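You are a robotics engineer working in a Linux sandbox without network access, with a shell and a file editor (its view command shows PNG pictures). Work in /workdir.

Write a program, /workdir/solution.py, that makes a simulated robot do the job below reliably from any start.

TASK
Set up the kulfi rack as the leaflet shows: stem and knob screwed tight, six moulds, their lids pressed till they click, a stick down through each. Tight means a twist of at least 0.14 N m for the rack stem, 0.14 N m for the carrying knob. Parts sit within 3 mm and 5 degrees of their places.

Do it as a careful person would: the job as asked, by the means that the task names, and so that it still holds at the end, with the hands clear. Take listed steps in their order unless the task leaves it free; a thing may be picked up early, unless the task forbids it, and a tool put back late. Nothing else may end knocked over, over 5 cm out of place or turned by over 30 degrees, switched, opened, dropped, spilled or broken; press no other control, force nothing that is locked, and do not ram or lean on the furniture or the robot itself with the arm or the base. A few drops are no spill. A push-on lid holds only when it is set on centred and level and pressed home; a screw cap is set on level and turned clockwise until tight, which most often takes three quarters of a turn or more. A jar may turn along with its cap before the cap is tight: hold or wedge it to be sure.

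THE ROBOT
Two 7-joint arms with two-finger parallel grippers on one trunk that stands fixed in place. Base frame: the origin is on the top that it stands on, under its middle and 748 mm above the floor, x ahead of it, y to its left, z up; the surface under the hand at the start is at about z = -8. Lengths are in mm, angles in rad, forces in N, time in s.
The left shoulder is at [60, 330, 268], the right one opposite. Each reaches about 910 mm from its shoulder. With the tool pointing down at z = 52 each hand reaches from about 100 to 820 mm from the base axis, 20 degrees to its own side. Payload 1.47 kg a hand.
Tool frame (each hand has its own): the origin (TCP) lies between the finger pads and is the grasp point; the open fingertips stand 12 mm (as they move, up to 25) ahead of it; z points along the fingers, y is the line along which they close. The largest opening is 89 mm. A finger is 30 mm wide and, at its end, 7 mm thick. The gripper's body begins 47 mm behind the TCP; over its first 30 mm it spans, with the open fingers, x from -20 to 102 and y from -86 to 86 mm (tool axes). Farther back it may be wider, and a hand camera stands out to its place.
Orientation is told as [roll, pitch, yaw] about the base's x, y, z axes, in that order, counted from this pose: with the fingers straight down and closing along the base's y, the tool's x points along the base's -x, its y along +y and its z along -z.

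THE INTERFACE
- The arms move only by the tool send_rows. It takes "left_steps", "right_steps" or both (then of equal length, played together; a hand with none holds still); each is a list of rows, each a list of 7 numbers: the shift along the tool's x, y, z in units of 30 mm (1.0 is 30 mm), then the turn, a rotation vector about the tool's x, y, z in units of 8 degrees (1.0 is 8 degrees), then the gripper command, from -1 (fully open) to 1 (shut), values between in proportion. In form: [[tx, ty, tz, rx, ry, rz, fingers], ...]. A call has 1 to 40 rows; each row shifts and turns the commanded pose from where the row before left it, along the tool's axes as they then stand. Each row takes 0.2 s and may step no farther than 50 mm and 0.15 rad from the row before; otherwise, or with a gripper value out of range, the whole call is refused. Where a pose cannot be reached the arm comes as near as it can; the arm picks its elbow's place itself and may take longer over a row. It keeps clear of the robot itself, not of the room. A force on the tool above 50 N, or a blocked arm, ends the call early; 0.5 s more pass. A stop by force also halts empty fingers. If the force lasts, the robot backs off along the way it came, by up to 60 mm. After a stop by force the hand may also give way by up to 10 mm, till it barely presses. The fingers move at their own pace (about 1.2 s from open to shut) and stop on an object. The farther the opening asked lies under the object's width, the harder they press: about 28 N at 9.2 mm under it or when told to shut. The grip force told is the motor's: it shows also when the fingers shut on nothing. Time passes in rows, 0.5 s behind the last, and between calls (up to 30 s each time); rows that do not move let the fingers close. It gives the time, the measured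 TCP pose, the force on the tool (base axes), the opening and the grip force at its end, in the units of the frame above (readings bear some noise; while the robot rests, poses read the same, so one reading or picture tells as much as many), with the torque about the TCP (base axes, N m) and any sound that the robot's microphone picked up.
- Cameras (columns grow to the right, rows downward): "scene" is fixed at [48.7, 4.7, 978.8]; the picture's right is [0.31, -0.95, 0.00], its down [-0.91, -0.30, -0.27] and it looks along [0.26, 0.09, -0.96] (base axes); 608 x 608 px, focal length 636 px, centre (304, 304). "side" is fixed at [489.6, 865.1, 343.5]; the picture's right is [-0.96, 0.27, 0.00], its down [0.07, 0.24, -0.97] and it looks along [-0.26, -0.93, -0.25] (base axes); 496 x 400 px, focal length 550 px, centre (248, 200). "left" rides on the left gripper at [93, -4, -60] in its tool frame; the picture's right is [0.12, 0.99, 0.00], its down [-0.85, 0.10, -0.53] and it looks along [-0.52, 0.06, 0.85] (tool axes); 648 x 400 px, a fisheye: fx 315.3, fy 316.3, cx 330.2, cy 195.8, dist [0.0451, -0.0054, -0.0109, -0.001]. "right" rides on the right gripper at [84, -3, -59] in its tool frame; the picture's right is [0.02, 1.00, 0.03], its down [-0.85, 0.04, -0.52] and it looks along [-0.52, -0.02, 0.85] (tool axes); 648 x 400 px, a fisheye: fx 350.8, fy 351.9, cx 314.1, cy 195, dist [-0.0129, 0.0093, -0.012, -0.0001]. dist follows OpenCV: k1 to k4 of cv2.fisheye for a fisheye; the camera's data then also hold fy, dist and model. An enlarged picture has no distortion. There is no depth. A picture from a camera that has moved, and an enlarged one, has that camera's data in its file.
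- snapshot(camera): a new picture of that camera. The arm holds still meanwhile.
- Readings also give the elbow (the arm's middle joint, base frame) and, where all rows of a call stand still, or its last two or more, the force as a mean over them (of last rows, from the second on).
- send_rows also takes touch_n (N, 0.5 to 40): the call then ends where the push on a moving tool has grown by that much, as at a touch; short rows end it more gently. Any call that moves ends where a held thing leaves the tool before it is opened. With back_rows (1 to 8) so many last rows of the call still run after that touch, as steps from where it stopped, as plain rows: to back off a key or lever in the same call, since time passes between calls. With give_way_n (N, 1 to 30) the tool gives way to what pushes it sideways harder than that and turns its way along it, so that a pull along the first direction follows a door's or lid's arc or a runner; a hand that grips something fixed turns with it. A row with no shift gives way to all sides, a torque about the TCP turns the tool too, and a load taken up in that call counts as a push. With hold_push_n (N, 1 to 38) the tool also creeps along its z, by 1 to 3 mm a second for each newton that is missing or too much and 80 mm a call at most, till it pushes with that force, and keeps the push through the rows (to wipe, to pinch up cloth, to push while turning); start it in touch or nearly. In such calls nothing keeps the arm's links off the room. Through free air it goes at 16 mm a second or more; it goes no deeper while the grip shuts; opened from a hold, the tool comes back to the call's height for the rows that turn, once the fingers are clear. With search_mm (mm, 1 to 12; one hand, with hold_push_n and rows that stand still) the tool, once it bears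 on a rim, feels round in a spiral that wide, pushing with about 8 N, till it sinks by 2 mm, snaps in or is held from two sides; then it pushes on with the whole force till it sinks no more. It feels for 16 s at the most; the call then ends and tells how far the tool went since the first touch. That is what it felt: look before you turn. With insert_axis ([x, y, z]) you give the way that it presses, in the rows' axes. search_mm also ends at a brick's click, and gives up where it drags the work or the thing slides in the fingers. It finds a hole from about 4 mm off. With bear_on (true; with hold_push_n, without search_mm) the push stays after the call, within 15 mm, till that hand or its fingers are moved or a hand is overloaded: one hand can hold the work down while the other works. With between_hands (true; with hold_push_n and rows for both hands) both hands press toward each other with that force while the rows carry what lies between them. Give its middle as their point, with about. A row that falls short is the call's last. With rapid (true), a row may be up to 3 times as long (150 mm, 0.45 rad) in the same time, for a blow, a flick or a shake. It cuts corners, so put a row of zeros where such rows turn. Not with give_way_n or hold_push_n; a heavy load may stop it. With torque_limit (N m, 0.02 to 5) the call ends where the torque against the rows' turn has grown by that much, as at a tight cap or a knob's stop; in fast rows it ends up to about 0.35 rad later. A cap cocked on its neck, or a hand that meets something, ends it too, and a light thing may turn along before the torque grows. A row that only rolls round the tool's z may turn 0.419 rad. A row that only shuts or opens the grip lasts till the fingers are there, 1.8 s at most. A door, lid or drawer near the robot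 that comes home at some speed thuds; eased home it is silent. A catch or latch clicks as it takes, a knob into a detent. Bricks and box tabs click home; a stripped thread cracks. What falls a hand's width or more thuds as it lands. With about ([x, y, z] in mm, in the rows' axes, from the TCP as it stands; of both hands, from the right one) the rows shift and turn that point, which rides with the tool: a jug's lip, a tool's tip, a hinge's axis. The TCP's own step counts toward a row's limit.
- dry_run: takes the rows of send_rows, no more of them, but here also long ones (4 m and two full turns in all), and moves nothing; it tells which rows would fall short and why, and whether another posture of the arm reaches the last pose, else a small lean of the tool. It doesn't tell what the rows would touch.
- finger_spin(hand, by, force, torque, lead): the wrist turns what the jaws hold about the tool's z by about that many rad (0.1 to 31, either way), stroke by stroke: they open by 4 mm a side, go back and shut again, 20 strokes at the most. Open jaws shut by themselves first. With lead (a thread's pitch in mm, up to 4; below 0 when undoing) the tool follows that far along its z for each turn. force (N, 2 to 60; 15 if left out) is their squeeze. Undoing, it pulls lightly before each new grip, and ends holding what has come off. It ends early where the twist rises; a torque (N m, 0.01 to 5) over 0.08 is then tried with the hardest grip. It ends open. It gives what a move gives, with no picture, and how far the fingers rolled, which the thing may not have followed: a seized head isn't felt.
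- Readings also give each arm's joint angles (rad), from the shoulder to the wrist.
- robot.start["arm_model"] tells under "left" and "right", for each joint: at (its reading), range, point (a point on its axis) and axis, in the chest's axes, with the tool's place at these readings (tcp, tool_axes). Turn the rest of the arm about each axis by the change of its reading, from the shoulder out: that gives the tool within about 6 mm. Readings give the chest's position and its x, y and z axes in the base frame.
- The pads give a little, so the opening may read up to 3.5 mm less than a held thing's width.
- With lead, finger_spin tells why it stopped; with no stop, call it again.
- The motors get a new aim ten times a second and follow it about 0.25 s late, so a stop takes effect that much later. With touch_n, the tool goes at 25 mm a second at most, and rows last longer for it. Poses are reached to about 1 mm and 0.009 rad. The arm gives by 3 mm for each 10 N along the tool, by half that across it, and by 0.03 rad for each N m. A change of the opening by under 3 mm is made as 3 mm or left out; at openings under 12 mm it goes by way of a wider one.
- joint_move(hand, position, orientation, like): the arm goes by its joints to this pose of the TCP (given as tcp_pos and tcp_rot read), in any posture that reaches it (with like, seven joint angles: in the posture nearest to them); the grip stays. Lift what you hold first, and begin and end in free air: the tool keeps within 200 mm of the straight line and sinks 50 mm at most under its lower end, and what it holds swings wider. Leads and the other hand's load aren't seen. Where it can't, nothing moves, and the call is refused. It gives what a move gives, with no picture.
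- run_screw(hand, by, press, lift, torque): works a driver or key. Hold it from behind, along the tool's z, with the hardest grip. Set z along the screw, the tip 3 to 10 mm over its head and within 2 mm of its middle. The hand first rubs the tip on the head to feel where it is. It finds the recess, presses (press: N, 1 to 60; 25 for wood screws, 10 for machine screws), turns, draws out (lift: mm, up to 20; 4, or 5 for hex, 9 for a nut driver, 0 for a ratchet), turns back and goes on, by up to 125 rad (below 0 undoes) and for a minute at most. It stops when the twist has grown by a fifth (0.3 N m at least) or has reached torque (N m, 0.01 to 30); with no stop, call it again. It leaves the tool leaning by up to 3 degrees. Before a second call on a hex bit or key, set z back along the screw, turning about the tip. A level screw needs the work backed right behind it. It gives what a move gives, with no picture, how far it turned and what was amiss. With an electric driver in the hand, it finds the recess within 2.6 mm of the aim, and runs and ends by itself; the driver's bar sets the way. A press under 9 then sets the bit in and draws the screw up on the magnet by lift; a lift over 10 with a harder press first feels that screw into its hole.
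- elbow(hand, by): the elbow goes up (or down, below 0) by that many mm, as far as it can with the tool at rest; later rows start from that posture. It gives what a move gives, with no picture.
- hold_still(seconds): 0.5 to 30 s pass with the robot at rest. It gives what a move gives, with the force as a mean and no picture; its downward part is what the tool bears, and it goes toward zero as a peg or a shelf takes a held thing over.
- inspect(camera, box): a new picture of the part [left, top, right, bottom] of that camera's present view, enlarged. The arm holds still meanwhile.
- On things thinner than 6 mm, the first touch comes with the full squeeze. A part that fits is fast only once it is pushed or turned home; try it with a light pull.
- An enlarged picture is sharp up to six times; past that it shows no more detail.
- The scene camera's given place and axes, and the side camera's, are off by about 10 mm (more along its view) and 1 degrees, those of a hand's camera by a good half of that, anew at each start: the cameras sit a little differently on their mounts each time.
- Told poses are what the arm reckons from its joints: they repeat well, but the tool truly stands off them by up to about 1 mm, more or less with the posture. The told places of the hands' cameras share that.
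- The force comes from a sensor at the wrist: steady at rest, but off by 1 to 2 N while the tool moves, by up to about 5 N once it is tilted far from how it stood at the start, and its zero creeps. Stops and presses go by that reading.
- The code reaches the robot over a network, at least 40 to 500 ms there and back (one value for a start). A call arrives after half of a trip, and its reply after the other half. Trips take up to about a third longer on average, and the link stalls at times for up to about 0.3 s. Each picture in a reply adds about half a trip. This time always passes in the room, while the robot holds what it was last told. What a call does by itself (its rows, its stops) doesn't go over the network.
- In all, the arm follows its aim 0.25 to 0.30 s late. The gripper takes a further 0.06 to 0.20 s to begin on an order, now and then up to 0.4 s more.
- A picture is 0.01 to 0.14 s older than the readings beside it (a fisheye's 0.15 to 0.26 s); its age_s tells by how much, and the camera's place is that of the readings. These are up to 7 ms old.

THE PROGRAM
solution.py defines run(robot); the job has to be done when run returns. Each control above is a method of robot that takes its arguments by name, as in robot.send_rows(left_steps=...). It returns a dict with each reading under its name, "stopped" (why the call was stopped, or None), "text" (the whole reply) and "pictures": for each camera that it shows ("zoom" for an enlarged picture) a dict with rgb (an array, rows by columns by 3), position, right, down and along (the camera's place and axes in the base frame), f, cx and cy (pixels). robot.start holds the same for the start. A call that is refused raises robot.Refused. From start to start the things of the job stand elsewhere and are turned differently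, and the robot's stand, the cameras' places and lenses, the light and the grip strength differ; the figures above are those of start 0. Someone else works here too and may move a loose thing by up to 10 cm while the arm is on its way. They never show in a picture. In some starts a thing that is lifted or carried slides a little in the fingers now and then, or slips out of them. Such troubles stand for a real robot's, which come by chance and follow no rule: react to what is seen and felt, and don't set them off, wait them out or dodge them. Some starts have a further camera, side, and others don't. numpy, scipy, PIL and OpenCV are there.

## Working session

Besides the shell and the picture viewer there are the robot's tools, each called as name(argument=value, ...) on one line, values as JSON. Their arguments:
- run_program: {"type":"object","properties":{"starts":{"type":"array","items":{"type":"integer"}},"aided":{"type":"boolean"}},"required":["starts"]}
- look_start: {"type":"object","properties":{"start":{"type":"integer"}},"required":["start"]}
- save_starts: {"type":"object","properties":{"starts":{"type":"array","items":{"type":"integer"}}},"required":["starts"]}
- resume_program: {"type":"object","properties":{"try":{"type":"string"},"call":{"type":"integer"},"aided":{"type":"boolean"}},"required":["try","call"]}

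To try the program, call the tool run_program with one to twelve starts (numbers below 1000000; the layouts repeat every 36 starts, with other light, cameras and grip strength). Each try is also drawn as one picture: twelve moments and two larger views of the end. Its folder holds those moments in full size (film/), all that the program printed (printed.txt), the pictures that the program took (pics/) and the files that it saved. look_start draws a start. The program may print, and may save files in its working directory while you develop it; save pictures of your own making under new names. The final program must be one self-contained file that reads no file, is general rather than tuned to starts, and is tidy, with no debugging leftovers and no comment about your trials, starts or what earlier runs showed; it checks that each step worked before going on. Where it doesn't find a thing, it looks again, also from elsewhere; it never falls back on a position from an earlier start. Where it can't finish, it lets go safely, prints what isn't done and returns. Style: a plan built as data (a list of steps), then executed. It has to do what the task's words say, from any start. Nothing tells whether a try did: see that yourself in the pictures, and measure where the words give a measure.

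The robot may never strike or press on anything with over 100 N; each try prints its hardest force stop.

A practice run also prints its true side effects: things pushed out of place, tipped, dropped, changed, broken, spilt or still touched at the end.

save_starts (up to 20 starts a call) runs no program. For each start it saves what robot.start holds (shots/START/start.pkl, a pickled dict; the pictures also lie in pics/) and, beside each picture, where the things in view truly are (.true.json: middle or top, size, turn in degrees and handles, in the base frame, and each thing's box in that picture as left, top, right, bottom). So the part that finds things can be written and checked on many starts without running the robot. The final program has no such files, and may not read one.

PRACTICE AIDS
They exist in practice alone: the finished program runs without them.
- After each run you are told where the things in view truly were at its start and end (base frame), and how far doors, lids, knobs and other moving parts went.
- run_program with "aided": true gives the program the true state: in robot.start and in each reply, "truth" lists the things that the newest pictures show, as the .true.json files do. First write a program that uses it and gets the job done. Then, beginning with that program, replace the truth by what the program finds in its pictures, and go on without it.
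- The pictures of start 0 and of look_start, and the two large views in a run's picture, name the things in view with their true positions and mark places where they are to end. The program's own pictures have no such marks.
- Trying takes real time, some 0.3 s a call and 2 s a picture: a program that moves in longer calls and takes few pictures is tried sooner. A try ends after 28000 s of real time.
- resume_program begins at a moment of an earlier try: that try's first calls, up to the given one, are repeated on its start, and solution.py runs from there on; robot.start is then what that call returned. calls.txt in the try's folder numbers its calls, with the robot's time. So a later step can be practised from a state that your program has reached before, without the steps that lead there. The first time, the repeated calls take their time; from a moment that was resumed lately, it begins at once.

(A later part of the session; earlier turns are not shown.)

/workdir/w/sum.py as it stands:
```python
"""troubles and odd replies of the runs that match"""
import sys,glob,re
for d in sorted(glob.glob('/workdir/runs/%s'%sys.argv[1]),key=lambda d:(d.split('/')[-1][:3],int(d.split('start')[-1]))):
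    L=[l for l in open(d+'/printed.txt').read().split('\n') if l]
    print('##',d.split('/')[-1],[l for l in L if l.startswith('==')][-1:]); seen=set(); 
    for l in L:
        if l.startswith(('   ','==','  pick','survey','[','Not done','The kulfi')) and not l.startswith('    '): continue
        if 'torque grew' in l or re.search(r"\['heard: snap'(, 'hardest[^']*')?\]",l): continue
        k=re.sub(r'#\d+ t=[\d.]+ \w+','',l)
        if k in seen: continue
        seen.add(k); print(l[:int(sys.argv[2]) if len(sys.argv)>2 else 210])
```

```bash
cd /workdir && ls runs | tail -20 && cd w && python sum.py '022*' 200 | head -150
```

```text
020_start87
020_start90
021_start41
021_start42
021_start44
021_start45
021_start46
021_start49
021_start52
021_start53
021_start55
021_start56
021_start58
021_start60
022_start61
022_start64
022_start65
022_start67
022_start70
022_start71
## 022_start61 ['== [take the hands clear] call 1836 sim 3739 real 8267 cpu 3068']
  #55 REFUSED joint_move it found no way there; nothing moved
  #56 REFUSED joint_move it found no way there; nothing moved
  #57 REFUSED joint_move it found no way there; nothing moved
  #58 REFUSED joint_move it found no way there; nothing moved
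  #59 REFUSED joint_move it found no way there; nothing moved
DROP stem early [ 510.  -168.7  176.2] [(' stem', [444.0, -146.0, 28.0], 110)]
set the stem on: dropped 8
screw the stem tight: the stem doesn't come tight
  #301 t=487.1 send_rows ['heard: thud']
DROP knob early [441.8  49.  132.1] [(' knob', [445.0, 21.0, 17.0], 71)]
set the knob on: dropped 7
set the knob on: no knob can be reached
FAILED set the knob on
DROP mould early [272.  108.9 161.3] [('mould', [223.0, 45.0, 20.0], 85), (' knob', [445.0, 21.0, 17.0], 71)]
put mould 1 in: dropped 6
put mould 6 in: no mould can be reached
FAILED put mould 6 in
DROP lid early [126.5  -9.9 113.5] [('mould', [223.0, 45.0, 20.0], 85), (' knob', [445.0, 21.0, 17.0], 71)]
set lid 1 on: dropped 5
DROP lid late [344.7  35.9 137.2] [('mould', [223.0, 45.0, 20.0], 85), (' knob', [445.0, 21.0, 17.0], 71)]
set lid 1 on: dropped 4
  aside right [345.2  37.3 118.7] lean 0.13 open 62
  #557 REFUSED joint_move it found no way there; nothing moved
  #558 REFUSED joint_move it found no way there; nothing moved
  #559 REFUSED joint_move it found no way there; nothing moved
set lid 3 on: the rack has been moved
DROP stick late [350.2  -3.3 205.8] [('mould', [225.0, 42.0, 20.0], 85), ('stick', [434.0, -15.0, 25.0], 75), (' knob', [445.0, 21.0, 17.0], 71)]
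put stick 1 in: dropped 3
DROP stick late [343.3  34.4 206.7] [('mould', [225.0, 42.0, 20.0], 85), ('stick', [346.0, 45.0, 66.0], 12), ('stick', [434.0, -16.0, 25.0], 75), (' knob', [445.0, 21.0, 17.0], 71)]
put stick 1 in: dropped 2
  #897 REFUSED joint_move it found no way there; nothing moved
  #898 REFUSED joint_move it found no way there; nothing moved
  #899 REFUSED joint_move it found no way there; nothing moved
GAVEUP stick
DROP stick early [499.6  53.2 187.6] [('mould', [225.0, 42.0, 20.0], 85), ('stick', [346.0, 45.0, 66.0], 12), ('stick', [432.0, -17.0, 24.0], 76), ('stick', [456.0, -73.0, 3.0], 90), (' knob', [445.0,
put stick 1 in: dropped 1
put stick 4 in: the fingers missed the stick
put stick 4 in: the stick stuck 89 mm over its place
put stick 4 in: the stick isn't seen in its place
  aside right [ 484.8 -109.3   28.7] lean 1.50 open 12
put stick 4 in: the stick stuck 85 mm over its place
  #1521 t=3059.4 send_rows ['heard: thud', 'stopped in row 22 (right hand): the held thing left the tool; the commanded pose is now the measured one']
put stick 4 in: the stick has slipped out
  #1570 t=3165.6 send_rows ['stopped in row 1 (right hand): the force on the tool passed its limit at 50 N (the readings are from after the stop); the commanded pose is now the measured one']
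FAILED put stick 4 in
  #1661 t=3369.2 send_rows ['stopped in row 1 (right hand): the held thing left the tool; the commanded pose is now the measured one']
put stick 5 in: the fingers missed the stick
FAILED put stick 5 in
## 022_start64 ['== [take the hands clear] call 1277 sim 2406 real 6544 cpu 2145']
  #95 t=151.5 send_rows ['heard: thud']
DROP stem early [523.7 -53.3 172.4] [(' stem', [568.0, -10.0, 2.0], 87)]
set the stem on: dropped 8
GAVEUP stem
set the stem on: no stem was found
FAILED set the stem on
DROP mould early [186.9  74.6 141.9] [('mould', [141.0, 113.0, 10.0], 85), (' stem', [568.0, -10.0, 2.0], 87)]
put mould 1 in: dropped 7
put mould 2 in: the fingers missed the mould
DROP lid late [369.2  62.6 127.3] [('mould', [257.0, 36.0, 44.0], 12), (' stem', [568.0, -10.0, 2.0], 87)]
set lid 1 on: dropped 6
  aside right [374.2  71.3 110. ] lean 0.26 open 59
DROP lid early [ 312.9 -126.2  121.5] [('mould', [257.0, 36.0, 44.0], 12), (' stem', [568.0, -10.0, 2.0], 87)]
set lid 1 on: dropped 5
set lid 4 on: the lid stuck 11 mm over its place
FAILED set lid 4 on
DROP stick late [392.3  70.  195. ] [('stick', [400.0, 134.0, 1.0], 90), ('mould', [260.0, 38.0, 44.0], 13), (' stem', [568.0, -10.0, 2.0], 87)]
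put stick 1 in: dropped 4
DROP stick early [512.7 112.7 179.2] [('stick', [400.0, 134.0, 1.0], 90), ('mould', [260.0, 38.0, 44.0], 13), ('stick', [549.0, 34.0, 1.0], 90), (' stem', [568.0, -10.0, 2.0], 87)]
put stick 1 in: dropped 3
DROP stick late [381.7  71.7 194.4] [('stick', [325.0, -150.0, 1.0], 90), ('stick', [400.0, 134.0, 1.0], 90), ('mould', [260.0, 38.0, 44.0], 13), ('stick', [549.0, 34.0, 1.0], 90), (' stem', [568.0, -
put stick 1 in: dropped 2
put stick 5 in: the stick isn't seen in its place
put stick 6 in: the fingers missed the stick
  aside left [ 322.8 -100.4   26.1] lean 1.50 open 18
  #1258 REFUSED joint_move it found no way there; nothing moved
put stick 6 in: the stick isn't seen in its place
## 022_start65 ['== [take the hands clear] call 1193 sim 2508 real 7245 cpu 2354']
  #98 t=175.4 send_rows ['heard: thud']
DROP stem early [520.2 -87.7 177.3] []
set the stem on: dropped 8
  #160 t=338.9 send_rows ['right hand out of reach, approached as far as the arm can: row 1 (row 1: the arm would meet the other arm; short by 20.0 mm and 0.0 rad)']
  #161 t=340.0 send_rows ['right hand out of reach, approached as far as the arm can: row 1 (row 1: the arm would meet the other arm; short by 29.0 mm and 0.0 rad)']
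  #162 t=341.1 send_rows ['right hand out of reach, approached as far as the arm can: row 1 (row 1: the arm would meet the other arm; short by 30.0 mm and 0.0 rad)']
GAVEUP stem
set the stem on: no stem was found
FAILED set the stem on
DROP mould late [349.4  36.6 128.6] [('mould', [363.0, 240.0, 21.0], 85)]
put mould 1 in: dropped 7
put mould 4 in: the mould isn't where it was
DROP lid early [187.7 -60.  114.9] []
set lid 1 on: dropped 6
DROP lid early [ 201.  -109.5  113. ] []
set lid 1 on: dropped 5
DROP stick early [529.6  38.9 188.1] [('stick', [422.0, 19.0, 8.0], 86)]
put stick 1 in: dropped 4
DROP stick early [531.5  -3.  188.7] [('stick', [446.0, -3.0, 22.0], 102), ('stick', [422.0, 19.0, 8.0], 86)]
put stick 1 in: dropped 3
DROP stick late [374.9  26.3 209.4] [('stick', [446.0, -3.0, 22.0], 102), ('stick', [422.0, 19.0, 8.0], 86), ('stick', [404.0, 232.0, 3.0], 90)]
put stick 1 in: dropped 2
  #1034 REFUSED joint_move it found no way there; nothing moved
put stick 4 in: the stick stuck 91 mm over its place
FAILED put stick 4 in
put stick 5 in: the stick stuck 91 mm over its place
put stick 5 in: the stick stuck 90 mm over its place
FAILED put stick 5 in
put stick 6 in: the stick stuck 91 mm over its place
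FAILED put stick 6 in
  #1189 REFUSED joint_move it found no way there; nothing moved
## 022_start67 ['== [take the hands clear] call 1093 sim 2170 real 6773 cpu 2419']
  #103 t=165.3 send_rows ['heard: thud']
DROP stem early [ 475.5 -195.4  184. ] [(' stem', [524.0, -145.0, 9.0], 87)]
set the stem on: dropped 8
  #177 REFUSED joint_move it found no way there; nothing moved
  #178 REFUSED joint_move it found no way there; nothing moved
  #179 REFUSED joint_move it found no way there; nothing moved
  #180 REFUSED joint_move it found no way there; nothing moved
  #181 REFUSED joint_move it found no way there; nothing moved
GAVEUP stem
set the stem on: no stem was found
FAILED set the stem on
DROP mould early [222.9  13.8 158.1] [('mould', [151.0, 29.0, 25.0], 85), (' stem', [524.0, -145.0, 9.0], 87)]
put mould 1 in: dropped 7
  #351 REFUSED joint_move it found no way there; nothing moved
  #352 REFUSED joint_move it found no way there; nothing moved
  #353 REFUSED joint_move it found no way there; nothing moved
GAVEUP mould
put mould 4 in: the mould isn't where it was
put mould 6 in: no mould was found
FAILED put mould 6 in
DROP lid early [ 373.4 -231.6  125.4] [('mould', [151.0, 29.0, 25.0], 85), (' stem', [524.0, -145.0, 9.0], 87)]
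set lid 1 on: dropped 6
DROP lid early [ 381.  -236.1  125.3] [('mould', [151.0, 29.0, 25.0], 85), (' stem', [524.0, -145.0, 9.0], 87)]
set lid 1 on: dropped 5
set lid 3 on: the fingers met something on their way to the lid
DROP stick early [425.9 -45.3 189.9] [('stick', [451.0, -53.0, 38.0], 90), ('mould', [151.0, 28.0, 25.0], 85), (' stem', [524.0, -145.0, 9.0], 87)]
put stick 1 in: dropped 4
DROP stick early [ 441.  -106.7  197. ] [('stick', [398.0, -90.0, 7.0], 90), ('stick', [449.0, -53.0, 38.0], 90), ('mould', [151.0, 28.0, 25.0], 85), (' stem', [524.0, -145.0, 9.0], 87)]
put stick 1 in: dropped 3
  #829 t=1578.2 send_rows ['stopped in row 6 (right hand): the held thing left the tool; the commanded pose is now the measured one']
put stick 1 in: stopped in row 6 (right hand): the held thing left the tool; the commanded pose is now the measured one
DROP stick early [416.5  19.6 190.1] [('stick', [398.0, -90.0, 7.0], 90), ('stick', [449.0, -51.0, 38.0], 90), ('stick', [357.0, -69.0, 7.0], 90), ('mould', [151.0, 28.0, 25.0], 85), (' stem', [524.0,
put stick 1 in: dropped 2
  aside right [397.9 -48.5  51.6] lean 1.80 open 19
  aside right [176.8 103.7  30.8] lean 1.50 open 19
put stick 4 in: the stick isn't seen in its place
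put stick 5 in: no stick can be reached
FAILED put stick 5 in
## 022_start70 ['== [take the hands clear] call 764 sim 1435 real 3904 cpu 1112']
DROP stem early [540.4 -84.8 180.9] [(' stem', [469.0, -134.0, 19.0], 87)]
```

```bash
cd /workdir && wc -l src/* && cat src/z_run.py src/j_assemble.py
```

```text
    89 src/a_geom.py
   205 src/b_view.py
   281 src/c_shapes.py
   138 src/d_arm.py
   163 src/e_hand.py
   346 src/f_world.py
   279 src/g_find.py
   201 src/h_scout.py
   167 src/i_handle.py
   288 src/j_assemble.py
    69 src/z_run.py
  2226 total


# ---------------------------------------------------------------- the job

TRIES, REPEATS = 10, 4


class Job:
    """The actions that the plan is made of."""

    def __init__(self, robot):
        link = Link(robot)
        self.hands = [Hand(link, name) for name in HANDS]
        self.world = World()
        self.pilot = Pilot(self.hands, self.world)
        self.scout = Scout(link, self.pilot)
        self.handler = Handler(self.scout)
        self.fitter = Fitter(self.handler)

    def plan(self):
        """The steps in their order, as (name, action, arguments...)."""
        pilot, scout, fitter, seats = self.pilot, self.scout, self.fitter, range(len(SEATS))
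        return [
            ("find the mat", scout.spot_mat),
            *((f"clear the {hand.name} hand from the view", pilot.choose_parking, hand) for hand in self.hands),
            *((f"measure the rack with the {hand.name} hand", scout.calibrate, hand) for hand in self.hands),
            ("find the parts", scout.survey),
            ("set the stem on", fitter.set_on, "stem"),
            ("screw the stem tight", fitter.screw_tight, "stem"),
            ("set the knob on", fitter.set_on, "knob"),
            ("screw the knob tight", fitter.screw_tight, "knob"),
            ("stand the rack firmly on the mat", fitter.steady),
            *((f"put mould {seat + 1} in", fitter.set_on, "mould", seat) for seat in seats),
            *(step for seat in seats for step in ((f"set lid {seat + 1} on", fitter.set_on, "lid", seat),
                                                  (f"click lid {seat + 1} home", fitter.press_home, seat))),
            *((f"put stick {seat + 1} in", fitter.set_on, "stick", seat) for seat in seats),
            ("take the hands clear", pilot.park),
        ]

    def attempt(self, name, action, *arguments):
        """Do a step, and again after a trouble that doesn't keep coming back; tells whether it was done."""
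        troubles = []
        while len(troubles) < TRIES and all(troubles.count(trouble) < REPEATS for trouble in troubles):
            try:
                self.handler.recover()
                action(*arguments)
                dev_state(self, name)  # DEV
                return True
            except Trouble as trouble:
                troubles.append(str(trouble))
                print(f"{name}: {trouble}")
        return False

    def give_up(self):
        """Put down what is held and take the hands clear."""
        self.attempt("put the held part down", self.handler.unload)
        self.attempt("take the hands clear", self.pilot.park)


def run(robot):
    job = Job(robot)
    plan = job.plan()
    plan = dev_plan(job, plan)  # DEV
    for index, step in enumerate(plan):
        if not job.attempt(*step):
            job.give_up()
            print("Not done:", "; ".join(name for name, *_ in plan[index:]))
            return
    print("The kulfi rack is set up.")


# ---------------------------------------------------------------- assembling

@dataclass(frozen=True)
class Joint:
    """How a part goes onto the rack; heights are those of the part over its place."""
    host: str       # the part that it goes onto, unless that is the rack itself
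    entry: float    # where it may first touch
    rest: float     # it is in once it stands lower than this


JOINTS = {"stem": Joint(None, 14, 7), "knob": Joint("stem", 12, 9.5), "mould": Joint(None, 38, 2.5),
          "lid": Joint("mould", 7, 4.5), "stick": Joint("lid", 87, 3.5)}
SIGHTING_GAP = 28       # from a held part to its host while both are measured
THREAD_PITCH = 1.0
SNUG, TIGHT, TIGHT_ENOUGH = 0.07, 0.25, 0.19    # twists in N m
HELD_PRESS, FINGERTIP_PRESS = 26, 38            # forces on a lid
SPRING = 0.3            # how far the arm gives along the tool, in mm for each newton


def twisted(reply):
    """Whether a call ended at its torque limit."""
    if reply["stopped"] and "torque" not in reply["stopped"]:
        raise Trouble(reply["stopped"])
    return bool(reply["stopped"])


def sits(part, goal, height):
    """Whether a part stands over its goal, and at most so high."""
    offset = (part.middle - goal.middle) @ goal.pose[:3, :3]
    return (norm(offset[:2]) < 4 and offset[2] < height * goal.scale
            and angle_between(part.pose[:3, 2], goal.pose[:3, 2]) < 0.06 + 0.01 * height)


def rolls(angle, stride, push=0.0):
    """Steps that advance along the tool by push and then roll about it."""
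    count = max(1, int(np.ceil(abs(angle) / stride)))
    return [(0, 0, push, 0, 0, 0)] + [(0, 0, 0, 0, 0, angle / count)] * count


class Fitter:
    """Puts parts onto the rack and makes them fast."""

    def __init__(self, handler):
        self.handler, self.scout, self.pilot, self.world = handler, handler.scout, handler.pilot, handler.world
        self.clicked = set()

    def delivery(self, kind, seat, hand, grip):
        """A station at which a hand with some grip brings a part to its place."""
        goal = self.world.rack.member(kind, seat)
        rise = goal.pose[:3, 2] * (JOINTS[kind].entry * goal.scale + SIGHTING_GAP + 25)
        return self.handler.approach(hand, goal, goal.pose @ SPINS @ grip, rise)

    def fetch(self, kind, seat):
        """Have a part of a kind in a grip with which it can be brought to its place; gives the hand."""
        world, handler, delivery = self.world, self.handler, partial(self.delivery, kind, seat)
        hand = handler.holder()
        if hand and (hand.held.kind, hand.held.taken_at) == (kind, 0) and delivery(hand, inverse(hand.held.pose)):
            return hand
        handler.unload()
        for _ in range(4):
            parts = sorted(world.parts(kind), key=lambda part: (part.tilt > 1, norm(part.middle - world.rack.top)))
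            if not parts:
                raise Trouble(f"no {kind} was found")
            station = self.pilot.go(partial(handler.choose_pick, parts, delivery))
            if station:
                print("  pick", station.hand.name, station.pose[:3, 3], "lean %.2f" % angle_between(station.pose[:3, 2], -station.part.pose[:3, 2]), "open %.0f" % station.opening)  # DEV
                handler.pick(station)
                return station.hand
            handler.set_aside(parts)
        raise Trouble(f"no grip on a {kind} leads to its place")

    def sight(self, hand, seat):
        """Measure the held part and what it goes onto in one picture; gives the part as it is to stand."""
        rack, kind = self.world.rack, hand.held.kind
        goal = rack.member(kind, seat)
        host = JOINTS[kind].host and rack.member(JOINTS[kind].host, seat)
        view = hand.look(np.vstack([edge_points(part, hand.eye) for part in (hand.load, host) if part]), 8)
        share, seen = measure_held(view, hand.load, hand.pose)
        dev_note("held", part=(kind, hand.load.pose), seen=seen.pose, share=share)  # DEV
        print("   held foot", (inverse(hand.pose) @ seen.pose - hand.held.pose)[:3, 3], "turn %.1f" % np.degrees(angle_between(seen.pose[:3, 2], hand.load.pose[:3, 2])), "share %.2f" % share)  # DEV
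        if share > LIKELY:
            hand.held = seen.moved(inverse(hand.pose))
        if not host:
            return goal
        motion, share = match(view, host, shift(host.top), (2, 2, 0.5, 0.003, 0.003, 0.003), 3, hand.load.solids())
        dev_note("host", part=(host.kind, host.pose), seen=motion @ host.pose, share=share)  # DEV
        print("   host", host.moved(motion).top - host.top, "share %.2f" % share)  # DEV
        return goal.moved(motion) if share > LIKELY else goal

    def insert(self, station, seat):
        """From the hover, lower the held part into its place till it rests there."""
        hand, joint, axis = station.hand, JOINTS[station.part.kind], unit(station.rise)
        entry = joint.entry * self.world.scale

        def over(goal, height):
            return shift(axis * height) @ onto(hand.load.pose, goal.pose) @ hand.pose

        hand.move(over(self.world.rack.member(station.part.kind, seat), entry + SIGHTING_GAP))
        hand.settle()
        goal = self.sight(hand, seat)
        hand.move(over(goal, entry + 8), tolerance=1.2, stride=10)
        for _ in range(2):
            hand.feel(over(goal, -3), TOUCH)
            self.handler.check_grip(hand)
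            height = axis @ (hand.load.pose - goal.pose)[:3, 3]
            print("   rests at %.1f" % height, hand.reading("ft_force"))  # DEV
            if height < joint.rest * self.world.scale:
                return
        station.withdraw()
        raise Trouble(f"the {goal.kind} stuck {height:.0f} mm over its place")

    @staticmethod
    def press(station, force):
        """Push on from a touch, with up to a force."""
        station.hand.feel(shift(-(SPRING * force + 7) * unit(station.rise)) @ station.hand.pose, force, stride=1)

    def accept(self, hand, kind, seat):
        """Note a part as fitted if a hand's camera shows it in its place, and as loose if it only stands near it."""
        rack = self.world.rack
        goal, seen = rack.member(kind, seat), rack.member(kind, seat)
        if self.scout.examine(hand, seen, SURE[kind] - 0.1):
            if sits(seen, goal, JOINTS[kind].rest):
                rack.fitted.append((kind, seat))
            else:
                self.world.add(seen)
        return (kind, seat) in rack.fitted

    def look_at_place(self, kind, seat):
        """Bring a camera to face a place on the rack from outside; gives the hand."""
        goal = self.world.rack.member(kind, seat)
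        hand = self.scout.face(self.handler.hands, goal.top, 220, SLANTED, rotvec(goal.pose)[2])
        if hand is None:
            raise NoWay(f"the place of the {kind} can't be seen")
        return hand

    def set_on(self, kind, seat=None):
        """Bring a part to its place on the rack; a lid is pressed while it is still held."""
        scout, handler = self.scout, self.handler
        if kind in scout.missing() and not handler.holder():
            if self.accept(self.look_at_place(kind, seat), kind, seat):
                return
            if scout.lost_near is not None or not self.world.parts(kind):
                scout.survey()
        hand = self.fetch(kind, seat)
        station = handler.reach(partial(self.delivery, kind, seat, hand, inverse(hand.held.pose)), "its place")
        hand.settle()
        handler.check_grip(hand)
        if not scout.track_rack(hand):
            scout.regain_rack(hand)
            station = handler.reach(partial(self.delivery, kind, seat, hand, inverse(hand.held.pose)), "its place")
        if norm(self.world.rack.member(kind, seat).top - station.part.top) > 4:
            raise Trouble("the rack has been moved")
        clicks = hand.link.clicks
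        self.insert(station, seat)
        if kind == "lid":
            self.press(station, HELD_PRESS)
        handler.release(station)
        hand.settle()
        if kind == "lid" and hand.link.clicks > clicks:
            self.clicked.add(seat)
        if not self.accept(hand, kind, seat):
            scout.lost_near = station.part.middle
            raise Trouble(f"the {kind} isn't seen in its place")

    def roll_range(self, hand):
        """How far back and forth a hand can roll where it is."""
        angles = np.arange(-62, 63) * 0.1
        q = hand.joints + np.outer(angles, np.eye(7)[6] * hand.arm.side)
        balls = hand.balls(hand.width)
        solids = self.world.fixtures() + self.world.things(self.world.rack)
        free = ((q[:, 6] > hand.arm.low[6] + 0.25) & (q[:, 6] < hand.arm.high[6] - 0.25)
                & (gap_to_solids(placed(hand.arm.tool(q), balls), balls[:, 3], solids) > 10)
                & (self.pilot.arm_gaps(hand, q, balls) > 5))
        return angles[~free & (angles < 0)].max() + 0.1, angles[~free & (angles > 0)].min() - 0.1

    def take_by(self, kind):
        """Bring a hand down round the stem or the knob on the rack, along its axis; gives the station."""
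        world, handler = self.world, self.handler
        part = world.rack.member(kind, None)
        poses, rise = part.pose @ SPINS @ part.grip(0), 70 * part.pose[:3, 2]
        station = handler.reach(lambda: best(handler.approach(hand, part, poses, rise, things=world.things(world.rack))
                                             for hand in handler.hands), f"the {kind}")
        hand = station.hand
        hand.grip(station.opening)
        hand.settle()
        seen = replace(part)
        if not self.scout.examine(hand, seen, LIKELY, world.rack):
            self.scout.regain_rack(hand)
            raise Trouble(f"the {kind} isn't where it was")
        height = part.hold.height
        handler.descend(station, shift(seen.on_axis(height) - part.on_axis(height)) @ station.pose)
        return station

    def wind(self, station):
        """Turn what stands between the fingers clockwise, stroke by stroke, till it is tight."""
        hand, snug, pushes = station.hand, False, itertools.cycle((12, 18, 8))
        for _ in range(24):
            hand.send(rolls(max(self.roll_range(hand)[0], -0.8 if snug else -np.inf), 0.41, -0.7))
            room, zero = self.roll_range(hand)[1], hand.twist
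            hand.grip(0)
            if not hand.spans(station.part):
                raise Trouble(f"the fingers missed the {station.part.kind}")
            if snug:
                push = SPRING * next(pushes)
                if twisted(hand.send(rolls(min(room, 0.5), 0.04, push), torque_limit=TIGHT)):
                    return
                print("   slow twist %.2f" % (hand.twist - zero), hand.reading("ft_force"))  # DEV
                if hand.twist - zero > TIGHT_ENOUGH:
                    return
                snug = hand.twist - zero > SNUG
                hand.send(rolls(0, 1, 0.7 - push))
            else:
                push = 0.7 + THREAD_PITCH * room / (2 * np.pi)
                snug = twisted(hand.send(rolls(room, 0.41, push), torque_limit=SNUG))
                print("   stroke %.1f z %.1f twist %.2f" % (room, hand.pose[2, 3], hand.twist - zero), hand.reading("ft_force"))  # DEV
            hand.grip(station.part.width + 10)
        raise Trouble(f"the {station.part.kind} doesn't come tight")

    def work_on(self, kind, action):
        """Do something with a hand round the stem or the knob, let go, and see where the rack stands then."""
        station = self.take_by(kind)
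        try:
            action(station)
        finally:
            self.handler.release(station)
            station.hand.settle()
            if not self.scout.track_rack(station.hand):
                self.scout.regain_rack(station.hand)

    def is_down(self, hand, kind, seat, height):
        """Whether a hand's camera shows a fitted part at most so high over its place."""
        rack = self.world.rack
        seen = rack.member(kind, seat)
        return self.scout.examine(hand, seen, LIKELY, rack) and sits(seen, rack.member(kind, seat), height)

    def screw_tight(self, kind):
        self.work_on(kind, self.wind)
        if not self.is_down(self.pilot.working, kind, None, 2.5):
            raise Trouble(f"the {kind} isn't seen to be down")

    def carry_rack(self, place, station):
        hand, rack = station.hand, self.world.rack
        hand.grip(0)
        grip = inverse(rack.pose) @ hand.pose
        above, there = (onto(rack.pose, shift((*spot[:2], place[2]))) @ hand.pose for spot in (rack.pose[:3, 3], place))
        try:
            hand.move(shift(10 * EZ) @ above, stride=4)
            hand.move(shift(10 * EZ) @ there, stride=12)
            hand.feel(shift(-4 * EZ) @ there, TOUCH + 3, stride=2)
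        finally:
            rack.pose = hand.pose @ inverse(grip)

    def steady(self):
        """Carry the rack by its knob farther onto the mat, if it would tip over the mat's edge under a push."""
        world = self.world
        self.handler.unload()
        for _ in range(3):
            if world.footing() > -6:
                return
            place, in_way = world.room_for_rack()
            print("  steady", world.footing(), place - world.rack.pose[:3, 3], [part.kind for part in in_way])  # DEV
            for part in in_way:
                self.handler.set_aside([part], [post(shift(place), PLATE_RADIUS * world.scale, 0, 50)])
            self.work_on("knob", partial(self.carry_rack, place))
        raise Trouble("the rack still overhangs the mat's edge")

    def press_home(self, seat):
        """Press a lid with the fingertips if it hasn't clicked yet."""
        if seat in self.clicked:
            return
        lid, opening = self.world.rack.member("lid", seat), 14
        height = lid.shape.height * lid.scale + fingertip(opening) + 8
        poses = lid.pose @ SPINS @ shift(EZ * height) @ turn(EX * np.pi)
        station = self.handler.reach(lambda: best(
            self.pilot.station(hand, poses, 60 * lid.pose[:3, 2], hand.balls(opening), self.world.things())
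            for hand in self.handler.hands), "the lid")
        hand, clicks = station.hand, station.hand.link.clicks
        hand.grip(opening)
        try:
            hand.move(station.pose)
            hand.feel(shift(-12 * lid.pose[:3, 2]) @ station.pose, TOUCH)
            self.press(station, FINGERTIP_PRESS)
        finally:
            station.withdraw()
        if hand.link.clicks == clicks and not self.is_down(self.look_at_place("lid", seat), "lid", seat, 1):
            raise Trouble("the lid didn't click")
```

```bash
cd /workdir && cat src/i_handle.py src/h_scout.py
```

```text
# ---------------------------------------------------------------- handling parts

# Groups of leans that a hand may have from the axis of what it holds, from the most natural on.
LEANS = ((0.0, 0.13, 0.26), (0.4, -0.25, -0.5), (-0.7, -0.85, -1.0), (-1.15, -1.3, -1.5))
ANY_LEANS = LEANS + ((1.2, 1.5, 1.8), (-1.8, -2.1, -2.4, 2.1), (np.pi, -2.8))
SPARES = (14, 7)    # how much wider than a part the fingers open
PICK_RISE = 100 * EZ
TOUCH = 4.0


def steepest(poses):
    """Of some tool poses, the one that points down the most."""
    return poses[poses[:, 2, 2].argmin()]


class Handler:
    """Takes parts up and puts them down."""

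    def __init__(self, scout):
        self.scout, self.pilot, self.world, self.hands = scout, scout.pilot, scout.world, scout.hands

    def holder(self):
        return next((hand for hand in self.hands if hand.held), None)

    def approach(self, hand, part, poses, rise, bonus=0.0, things=None):
        """The best station for taking or leaving a part at one of some tool poses, or None."""
        things = self.world.things(part) if things is None else things
        for spare in SPARES:
            balls = hand.balls(part.width, part.width + spare)
            station = self.pilot.station(hand, poses, rise, balls, things, bonus + 0.5 * spare, -1 if hand.held else 1)
            if station:
                return replace(station, part=part, opening=part.width + spare)
        return None

    def reach(self, choose, what):
        station = self.pilot.go(choose)
        if station is None:
            raise NoWay(f"{what} can't be reached")
        return station

    def grasp(self, hand, part, lean, bonus=0.0, things=None):
        """A station for taking a part with some lean: as deep as the ground allows, or else with the very tips."""
        poses, palm = part.pose @ SPINS @ part.grip(lean), hand.palm()
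        if gap_to_solids(placed(poses[:1], palm), palm[:, 3], part.solids())[0] < 3:
            return None
        poses, spot = [steepest(poses)] if part.lying else poses, part.on_axis(part.hold.height)
        ground = self.world.ground(spot) + 1.5
        if spot[2] < ground + 4 and part.lying and abs(poses[0][2, 0]) > 0.15:
            return None
        stations = (self.approach(hand, part, np.array([kept_above(pose, part.width, floor) for pose in poses]),
                                  PICK_RISE, bonus - cost, things)
                    for floor, cost in ((ground, 0), (spot[2] - 3, 12)) if floor >= ground)
        return next(filter(None, stations), None)

    def choose_pick(self, parts, delivery, groups=LEANS):
        """A station at the first of some parts that can be taken with a grip for which delivery has a station too."""
        for leans in groups:
            onward = [(hand, lean, delivery(hand, parts[0].grip(lean))) for hand in self.hands for lean in leans]
            for part in parts:
                station = best(self.grasp(hand, part, lean, then.merit) for hand, lean, then in onward if then)
                if station:
                    return station
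        return None

    def descend(self, station, goal):
        """Bring the open fingers down round a part; round one that lies they go till they graze the ground."""
        hand, part, up = station.hand, station.part, unit(station.rise)
        hand.move(shift(up * (part.hold.depth + 28 + part.lying * part.shape.radius)) @ goal, stride=10)
        hand.feel(shift(-2.5 * EZ * part.lying) @ goal, TOUCH + 1)
        if up @ (hand.pose - goal)[:3, 3] > 3 + part.lying:
            station.withdraw()
            raise Trouble(f"the fingers met something on their way to the {part.kind}")

    def pick(self, station):
        """From its hover, take a loose part up."""
        hand, part = station.hand, station.part
        grip = inverse(part.pose) @ station.pose
        hand.grip(station.opening)
        hand.move(shift(0.6 * station.rise) @ station.pose)
        hand.settle()
        try:
            if not self.scout.examine(hand, part, LIKELY):
                raise Trouble(f"the {part.kind} isn't where it was")
            self.descend(station, part.pose @ grip)
            hand.grip(0)
            if not hand.spans(part):
                raise Trouble(f"the fingers missed the {part.kind}")
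        except Trouble:
            self.release(station)
            self.scout.lose(hand, part)
            raise
        self.world.loose.remove(part)
        hand.held = part.moved(inverse(hand.pose))
        station.withdraw()
        self.check_grip(hand)

    def berths(self, part, tilt, reserved):
        """Poses on free spots of the mat in which a part may be left at a tilt, to be taken by its top later."""
        world, rest = self.world, part.shape.rest(tilt, part.scale)
        laid = [Part(part.kind, shift(spot + 3 * EZ) @ spin @ rest, part.scale)
                for spot in world.free_spots(part, reserved) for spin in SPINS[::2]]
        return [there.pose for there in laid
                if not tilt or any(self.grasp(hand, there, -0.7, things=world.things(part)) for hand in self.hands)]

    def landings(self, part, reserved=()):
        """For each way to leave a part, the best first, what gives the station for it from a hand and its grip."""
        def landing(berths, hand, grip):
            turned = inverse(berths[0]) @ steepest(berths[0] @ SPINS @ grip)
            return self.approach(hand, part, berths @ turned, PICK_RISE)

        ways = (self.berths(part, tilt, reserved) for tilt in part.shape.tilts if tilt < np.pi)
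        return (partial(landing, berths) for berths in ways if berths)

    def put_down(self, station):
        """From its hover, set the held part down, and see how it comes to rest."""
        hand = station.hand
        hand.move(shift(20 * EZ) @ station.pose)
        hand.feel(shift(-12 * EZ) @ station.pose, TOUCH)
        self.check_grip(hand)
        self.scout.lost_near = hand.load.middle
        self.release(station)
        self.scout.survey()

    def unload(self, reserved=()):
        """Put down what a hand holds, if anything."""
        hand = self.holder()
        if hand:
            stations = (self.pilot.go(partial(landing, hand, inverse(hand.held.pose)))
                        for landing in self.landings(hand.held, reserved))
            station = next(filter(None, stations), None)
            if station is None:
                raise NoWay("no free place can be reached")
            self.put_down(station)

    def set_aside(self, parts, reserved=()):
        """Move one of some parts to a roomy place, and leave it upright if one grip can turn it so far."""
        for part in parts:
            for landing in self.landings(part, reserved):
                for part.taken_at in range(len(part.shape.holds)):
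                    station = self.pilot.go(partial(self.choose_pick, [part], landing, ANY_LEANS))
                    if station:
                        print("  aside", station.hand.name, station.pose[:3, 3], "lean %.2f" % angle_between(station.pose[:3, 2], -part.pose[:3, 2]), "open %.0f" % station.opening)  # DEV
                        self.pick(station)
                        return self.unload(reserved)
            part.taken_at = 0
        raise NoWay(f"no {parts[0].kind} can be reached")

    @staticmethod
    def check_grip(hand):
        if not hand.spans(hand.held):
            raise Trouble(f"the {hand.held.kind} has slipped out")

    @staticmethod
    def release(station):
        station.hand.grip(station.opening)
        station.hand.held = None
        station.withdraw()

    def recover(self):
        """After a trouble, note whether a part has left the fingers, and over what place."""
        hand = self.holder()
        if hand:
            hand.settle()
            if not hand.spans(hand.held):
                self.scout.lost_near, hand.held = hand.load.middle, None


# ---------------------------------------------------------------- looking round

# Distance, slant and bearing of the looks at the rack that calibrate a hand's camera.
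CALIBRATION_LOOKS = ((330, 0.15, -1.4), (200, 0.65, 0.0), (320, 0.6, 1.4), (210, 0.4, 2.8))
# Places to look at, in the mat's frame: a grid over the mat and the table before it, then the table round them.
NEAR_PLACES = ((100, -90), (100, -270), (-70, -270), (-230, -270), (-230, -90), (-70, -90),
               (100, 90), (-70, 90), (100, 270), (-70, 270), (-230, 270), (-230, 90))
FAR_PLACES = ((-380, 130), (-380, -130), (-190, -480), (50, -480), (270, -370), (270, 370), (50, 480), (-190, 480))
STEEP, SLANTED = (0.1, 0.4, 0.7), (0.5, 0.35, 0.7)
# The support that a fit needs where a part is expected, and where it is newly found.
LIKELY, RACK_SEEN, FALLEN_SEEN = 0.35, 0.32, 0.08
SURE = {"stick block": 0.6, "stem block": 0.6, "lid": 0.47, "knob": 0.55, "mould": 0.55, "stem": 0.55, "stick": 0.55}


class Scout:
    """Keeps the world up to date by looking."""

    def __init__(self, link, pilot):
        self.link, self.pilot, self.world, self.hands = link, pilot, pilot.world, pilot.hands
        self.lost_near = None   # where a part that is missing now was last known to be

    def face(self, hands, target, distance, slants, bearing=None):
        """Bring the camera of one of the hands to face a target; gives that hand, or None if none can."""
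        station = self.pilot.go(lambda: best(self.pilot.lookout(hand, target, distance, slants, bearing)
                                             for hand in hands))
        if station is None:
            return None
        station.hand.settle()
        return station.hand

    def places(self, grid):
        return [carry(self.world.mat, (x, y, 20)) for x, y in grid]

    def spot_mat(self):
        self.world.mat, self.world.mat_half = find_mat(View(self.link.snapshot("scene")))

    def spot_rack(self, hand):
        """The rack as a hand first sees it: where the scene camera shows it, or else anywhere on the table."""
        world = self.world
        scene = View(self.link.snapshot("scene"))
        rough = find_rack(scene, carry(world.mat, (-90, 0, 0)), 250, world.rack)
        guesses = [carry(rack.pose, EZ * 35) for rack in (world.rack, rough) if rack]
        for target in guesses + self.places(NEAR_PLACES):
            if self.face([hand], target, 330, (0.15, 0.4), hand.arm.side * CALIBRATION_LOOKS[0][2]):
                rack = find_rack(hand.look(), target, SCAN_SPAN, world.rack)
                if rack and rough and world.rack is None:
                    mat, world.mat_half = find_mat(scene)
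                    world.mat = shift(np.clip(rack.pose[:3, 3] - rough.pose[:3, 3], -50, 50)) @ mat
                if rack:
                    return rack
        raise Trouble("the rack wasn't found")

    def calibrate(self, hand):
        """Measure the rack and the mount of a hand's camera on pictures from several sides."""
        world, rack, views = self.world, self.spot_rack(hand), []
        target = carry(rack.pose, EZ * 35)
        for distance, slant, bearing in CALIBRATION_LOOKS:
            if self.face([hand], target, distance, (slant, 0.55, 0.3), hand.arm.side * bearing):
                views.append(hand.look(target[None], 110))
        if len(views) < 3:
            raise Trouble("the rack can't be seen from enough sides")
        for lean in (0 * EZ, *(0.06 * heading(np.arange(6) * np.pi / 3 - np.pi / 2))):
            guess = Rack(about(shift(target), np.r_[0, 0, 0, lean]) @ rack.pose, rack.scale)
            share, fitted, correction = fit_mount(guess, views)
            if share > 0.6:
                fitted.scale = (fitted.scale + (world.rack or fitted).scale) / 2
                world.rack, hand.correction = fitted, correction
                return self.level_mat()
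        raise Trouble("the pictures of the rack don't agree")

    def level_mat(self):
        """Take the mat's height from the rack, which rests on it, on the table, or on both."""
        world = self.world
        rim = carry(sized(world.rack.pose, world.scale), circle(PLATE_RADIUS, 0)[0])
        if np.ptp(rim[:, 2]) > 4:
            world.mat[2, 3] = rim[:, 2].min() + MAT_THICKNESS
        else:
            world.mat[2, 3] = rim[:, 2].mean() + MAT_THICKNESS * (world.inside_mat(rim.mean(0)) < -45)

    def track_rack(self, hand, guesses=()):
        """Measure the rack again from where a hand is; tells whether it is about where it was, or is guessed."""
        world, guesses = self.world, guesses or [self.world.rack]
        solids = world.fixtures() + world.things(world.rack) + (hand.load.solids() if hand.held else [])
        view = hand.look(edge_points(guesses[0], hand.eye), 15)
        share, seen = max((measure_rack(view, guess, solids) for guess in guesses), key=lambda fit: fit[0])
        dev_note("rack", seen=seen.pose, fitted=list(seen.fitted), share=share)  # DEV
        print("   rack", seen.pose[:3, 3], rotvec(seen.pose) * 57.3, "share %.2f" % share)  # DEV
        if share > RACK_SEEN:
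            world.rack.pose = seen.pose
        return share > RACK_SEEN

    def regain_rack(self, hand):
        """Find the rack again: by a better look at where it was, or else anywhere and turned any way."""
        for guesses in (lambda: [self.world.rack], lambda: self.spot_rack(hand).turnings()):
            guesses = guesses()
            if self.face([hand], guesses[0].top, 300, (0.3, 0.1, 0.6)) and self.track_rack(hand, guesses):
                return
        raise Trouble("the rack wasn't found again")

    def examine(self, hand, part, least, *without):
        """Measure a part on an enlarged picture; tells whether it is there. Some things may be known not to hide it."""
        view, solids = hand.look(edge_points(part, hand.eye), 10), self.world.things(part, *without)
        share, seen = measure(view, part, solids + self.world.fixtures())
        there = share > least and is_plain(view, seen, solids, 0.1)
        dev_note("examine", part=(part.kind, part.pose), seen=seen.pose, share=share)  # DEV
        print("   examine", part.kind, seen.middle, "tilt %.1f" % np.degrees(seen.tilt), "moved", seen.top - part.top, "share %.2f" % share, there)  # DEV
        if there:
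            part.pose = seen.pose
        return there

    def missing(self):
        """The kinds of which there should be more than are known."""
        known = [part.kind for part in self.world.loose] + [kind for kind, _ in self.world.rack.fitted]
        known += [hand.held.kind for hand in self.hands if hand.held]
        return [kind for kind, count in COUNTS.items() if known.count(kind) < count]

    def scan(self, hand, centre):
        """Look for missing parts that stand round a place, and note those that are found; gives the picture."""
        world, view = self.world, hand.look()
        for kind in self.missing():
            tried = []
            for part in sightings(view, world, kind, centre) if SHAPES[kind].stands() else ():
                if (kind not in self.missing() or not world.has_room(part)
                        or len(tried) >= 3 or any(norm(part.top - top) < 10 for top in tried)):
                    continue
                if self.examine(hand, part, SURE[kind]) and world.has_room(part):
                    world.add(part)
                else:
                    tried.append(part.top)
        return view

    def gather_fallen(self, views, places, leaning):
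        """Note the missing parts that several pictures show fallen round some places, if a close look agrees."""
        world = self.world
        for kind in (kind for kind in self.missing() if isinstance(SHAPES[kind], Shape)):
            for view in views:
                view.disregard(world.outlines(view.eye))
            for score, part in fallen(views, world, kind, places, leaning)[:8]:
                if score > 0.06: print("   fallen", kind, leaning, part.middle, part.pose[:3, 2], "score %.2f" % score, world.has_room(part, True))  # DEV
                if score > FALLEN_SEEN and kind in self.missing() and world.has_room(part, fallen=True):
                    hand = self.face(self.hands, part.middle, 260, STEEP)
                    if hand and self.examine(hand, replace(part), SURE[kind] - (score > 2 * FALLEN_SEEN) * 0.15):
                        world.add(max(part, part.reversed(), key=world.handiness) if part.shape.reversible else part)

    def restock(self, block):
        """Look for missing parts in the holes of a block."""
        for part in block.contents():
            if part.kind in self.missing() and not self.world.standing_at([part]):
                hand = self.face(self.hands, part.middle, 240, (0.7, 0.5, 0.35), np.pi)
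                if hand and self.examine(hand, part, SURE[part.kind]):
                    self.world.add(part)

    def rounds(self):
        """Rounds of looks, each of (place, slants, bearing), from the likeliest on."""
        grid = self.places(NEAR_PLACES)
        if self.lost_near is not None:
            near = np.append(self.lost_near[:2], self.world.mat[2, 3] + 20)
            grid.sort(key=lambda place: norm(place - near))
            yield [(near, STEEP, None)] + [(near, SLANTED, k * np.pi / 2) for k in range(4)]
        yield [(place, STEEP, None) for place in grid]
        yield [(place, STEEP, None) for place in self.places(FAR_PLACES)]
        yield [(place, SLANTED, None) for place in grid]

    def survey(self):
        """Look round the table till everything is found."""
        world, views, searched = self.world, [], []
        for looks in self.rounds():
            for place, slants, bearing in looks:
                hand = self.missing() and self.face(self.hands, place, 330, slants, bearing)
                if self.missing(): print("survey", place, bearing, hand and hand.name, self.missing())  # DEV
                if hand:
                    views.append(self.scan(hand, place))
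            if world.surveyed:
                for block in [part for part in world.loose if part not in searched]:
                    self.restock(block)
                    searched.append(block)
            elif len(views) <= len(NEAR_PLACES):
                world.mat, world.mat_half = fit_mat(world, views)
                world.leaflet_span = fit_leaflet(world, views)
            places, slants, _ = zip(*looks)
            self.gather_fallen(views, places, leaning=False)
            if SLANTED in slants:
                self.gather_fallen(views, places, leaning=True)
            if not self.missing():
                break
        world.surveyed, self.lost_near = True, None

    def lose(self, hand, part):
        """Forget a part that isn't where it was, and its block's load if that has moved too, and look for them."""
        world, gone = self.world, [part]
        for block in world.parts(f"{part.kind} block"):
            load, top = world.standing_at(block.contents()), block.top
            if part in load and self.face([hand], top, 330, STEEP):
                there = self.examine(hand, block, LIKELY)
                gone += [] if there else [block]
                gone += [] if there and norm((block.top - top)[:2]) < 2.5 else load
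        world.loose = [other for other in world.loose if other not in gone]
        self.lost_near = part.middle
        self.survey()
```

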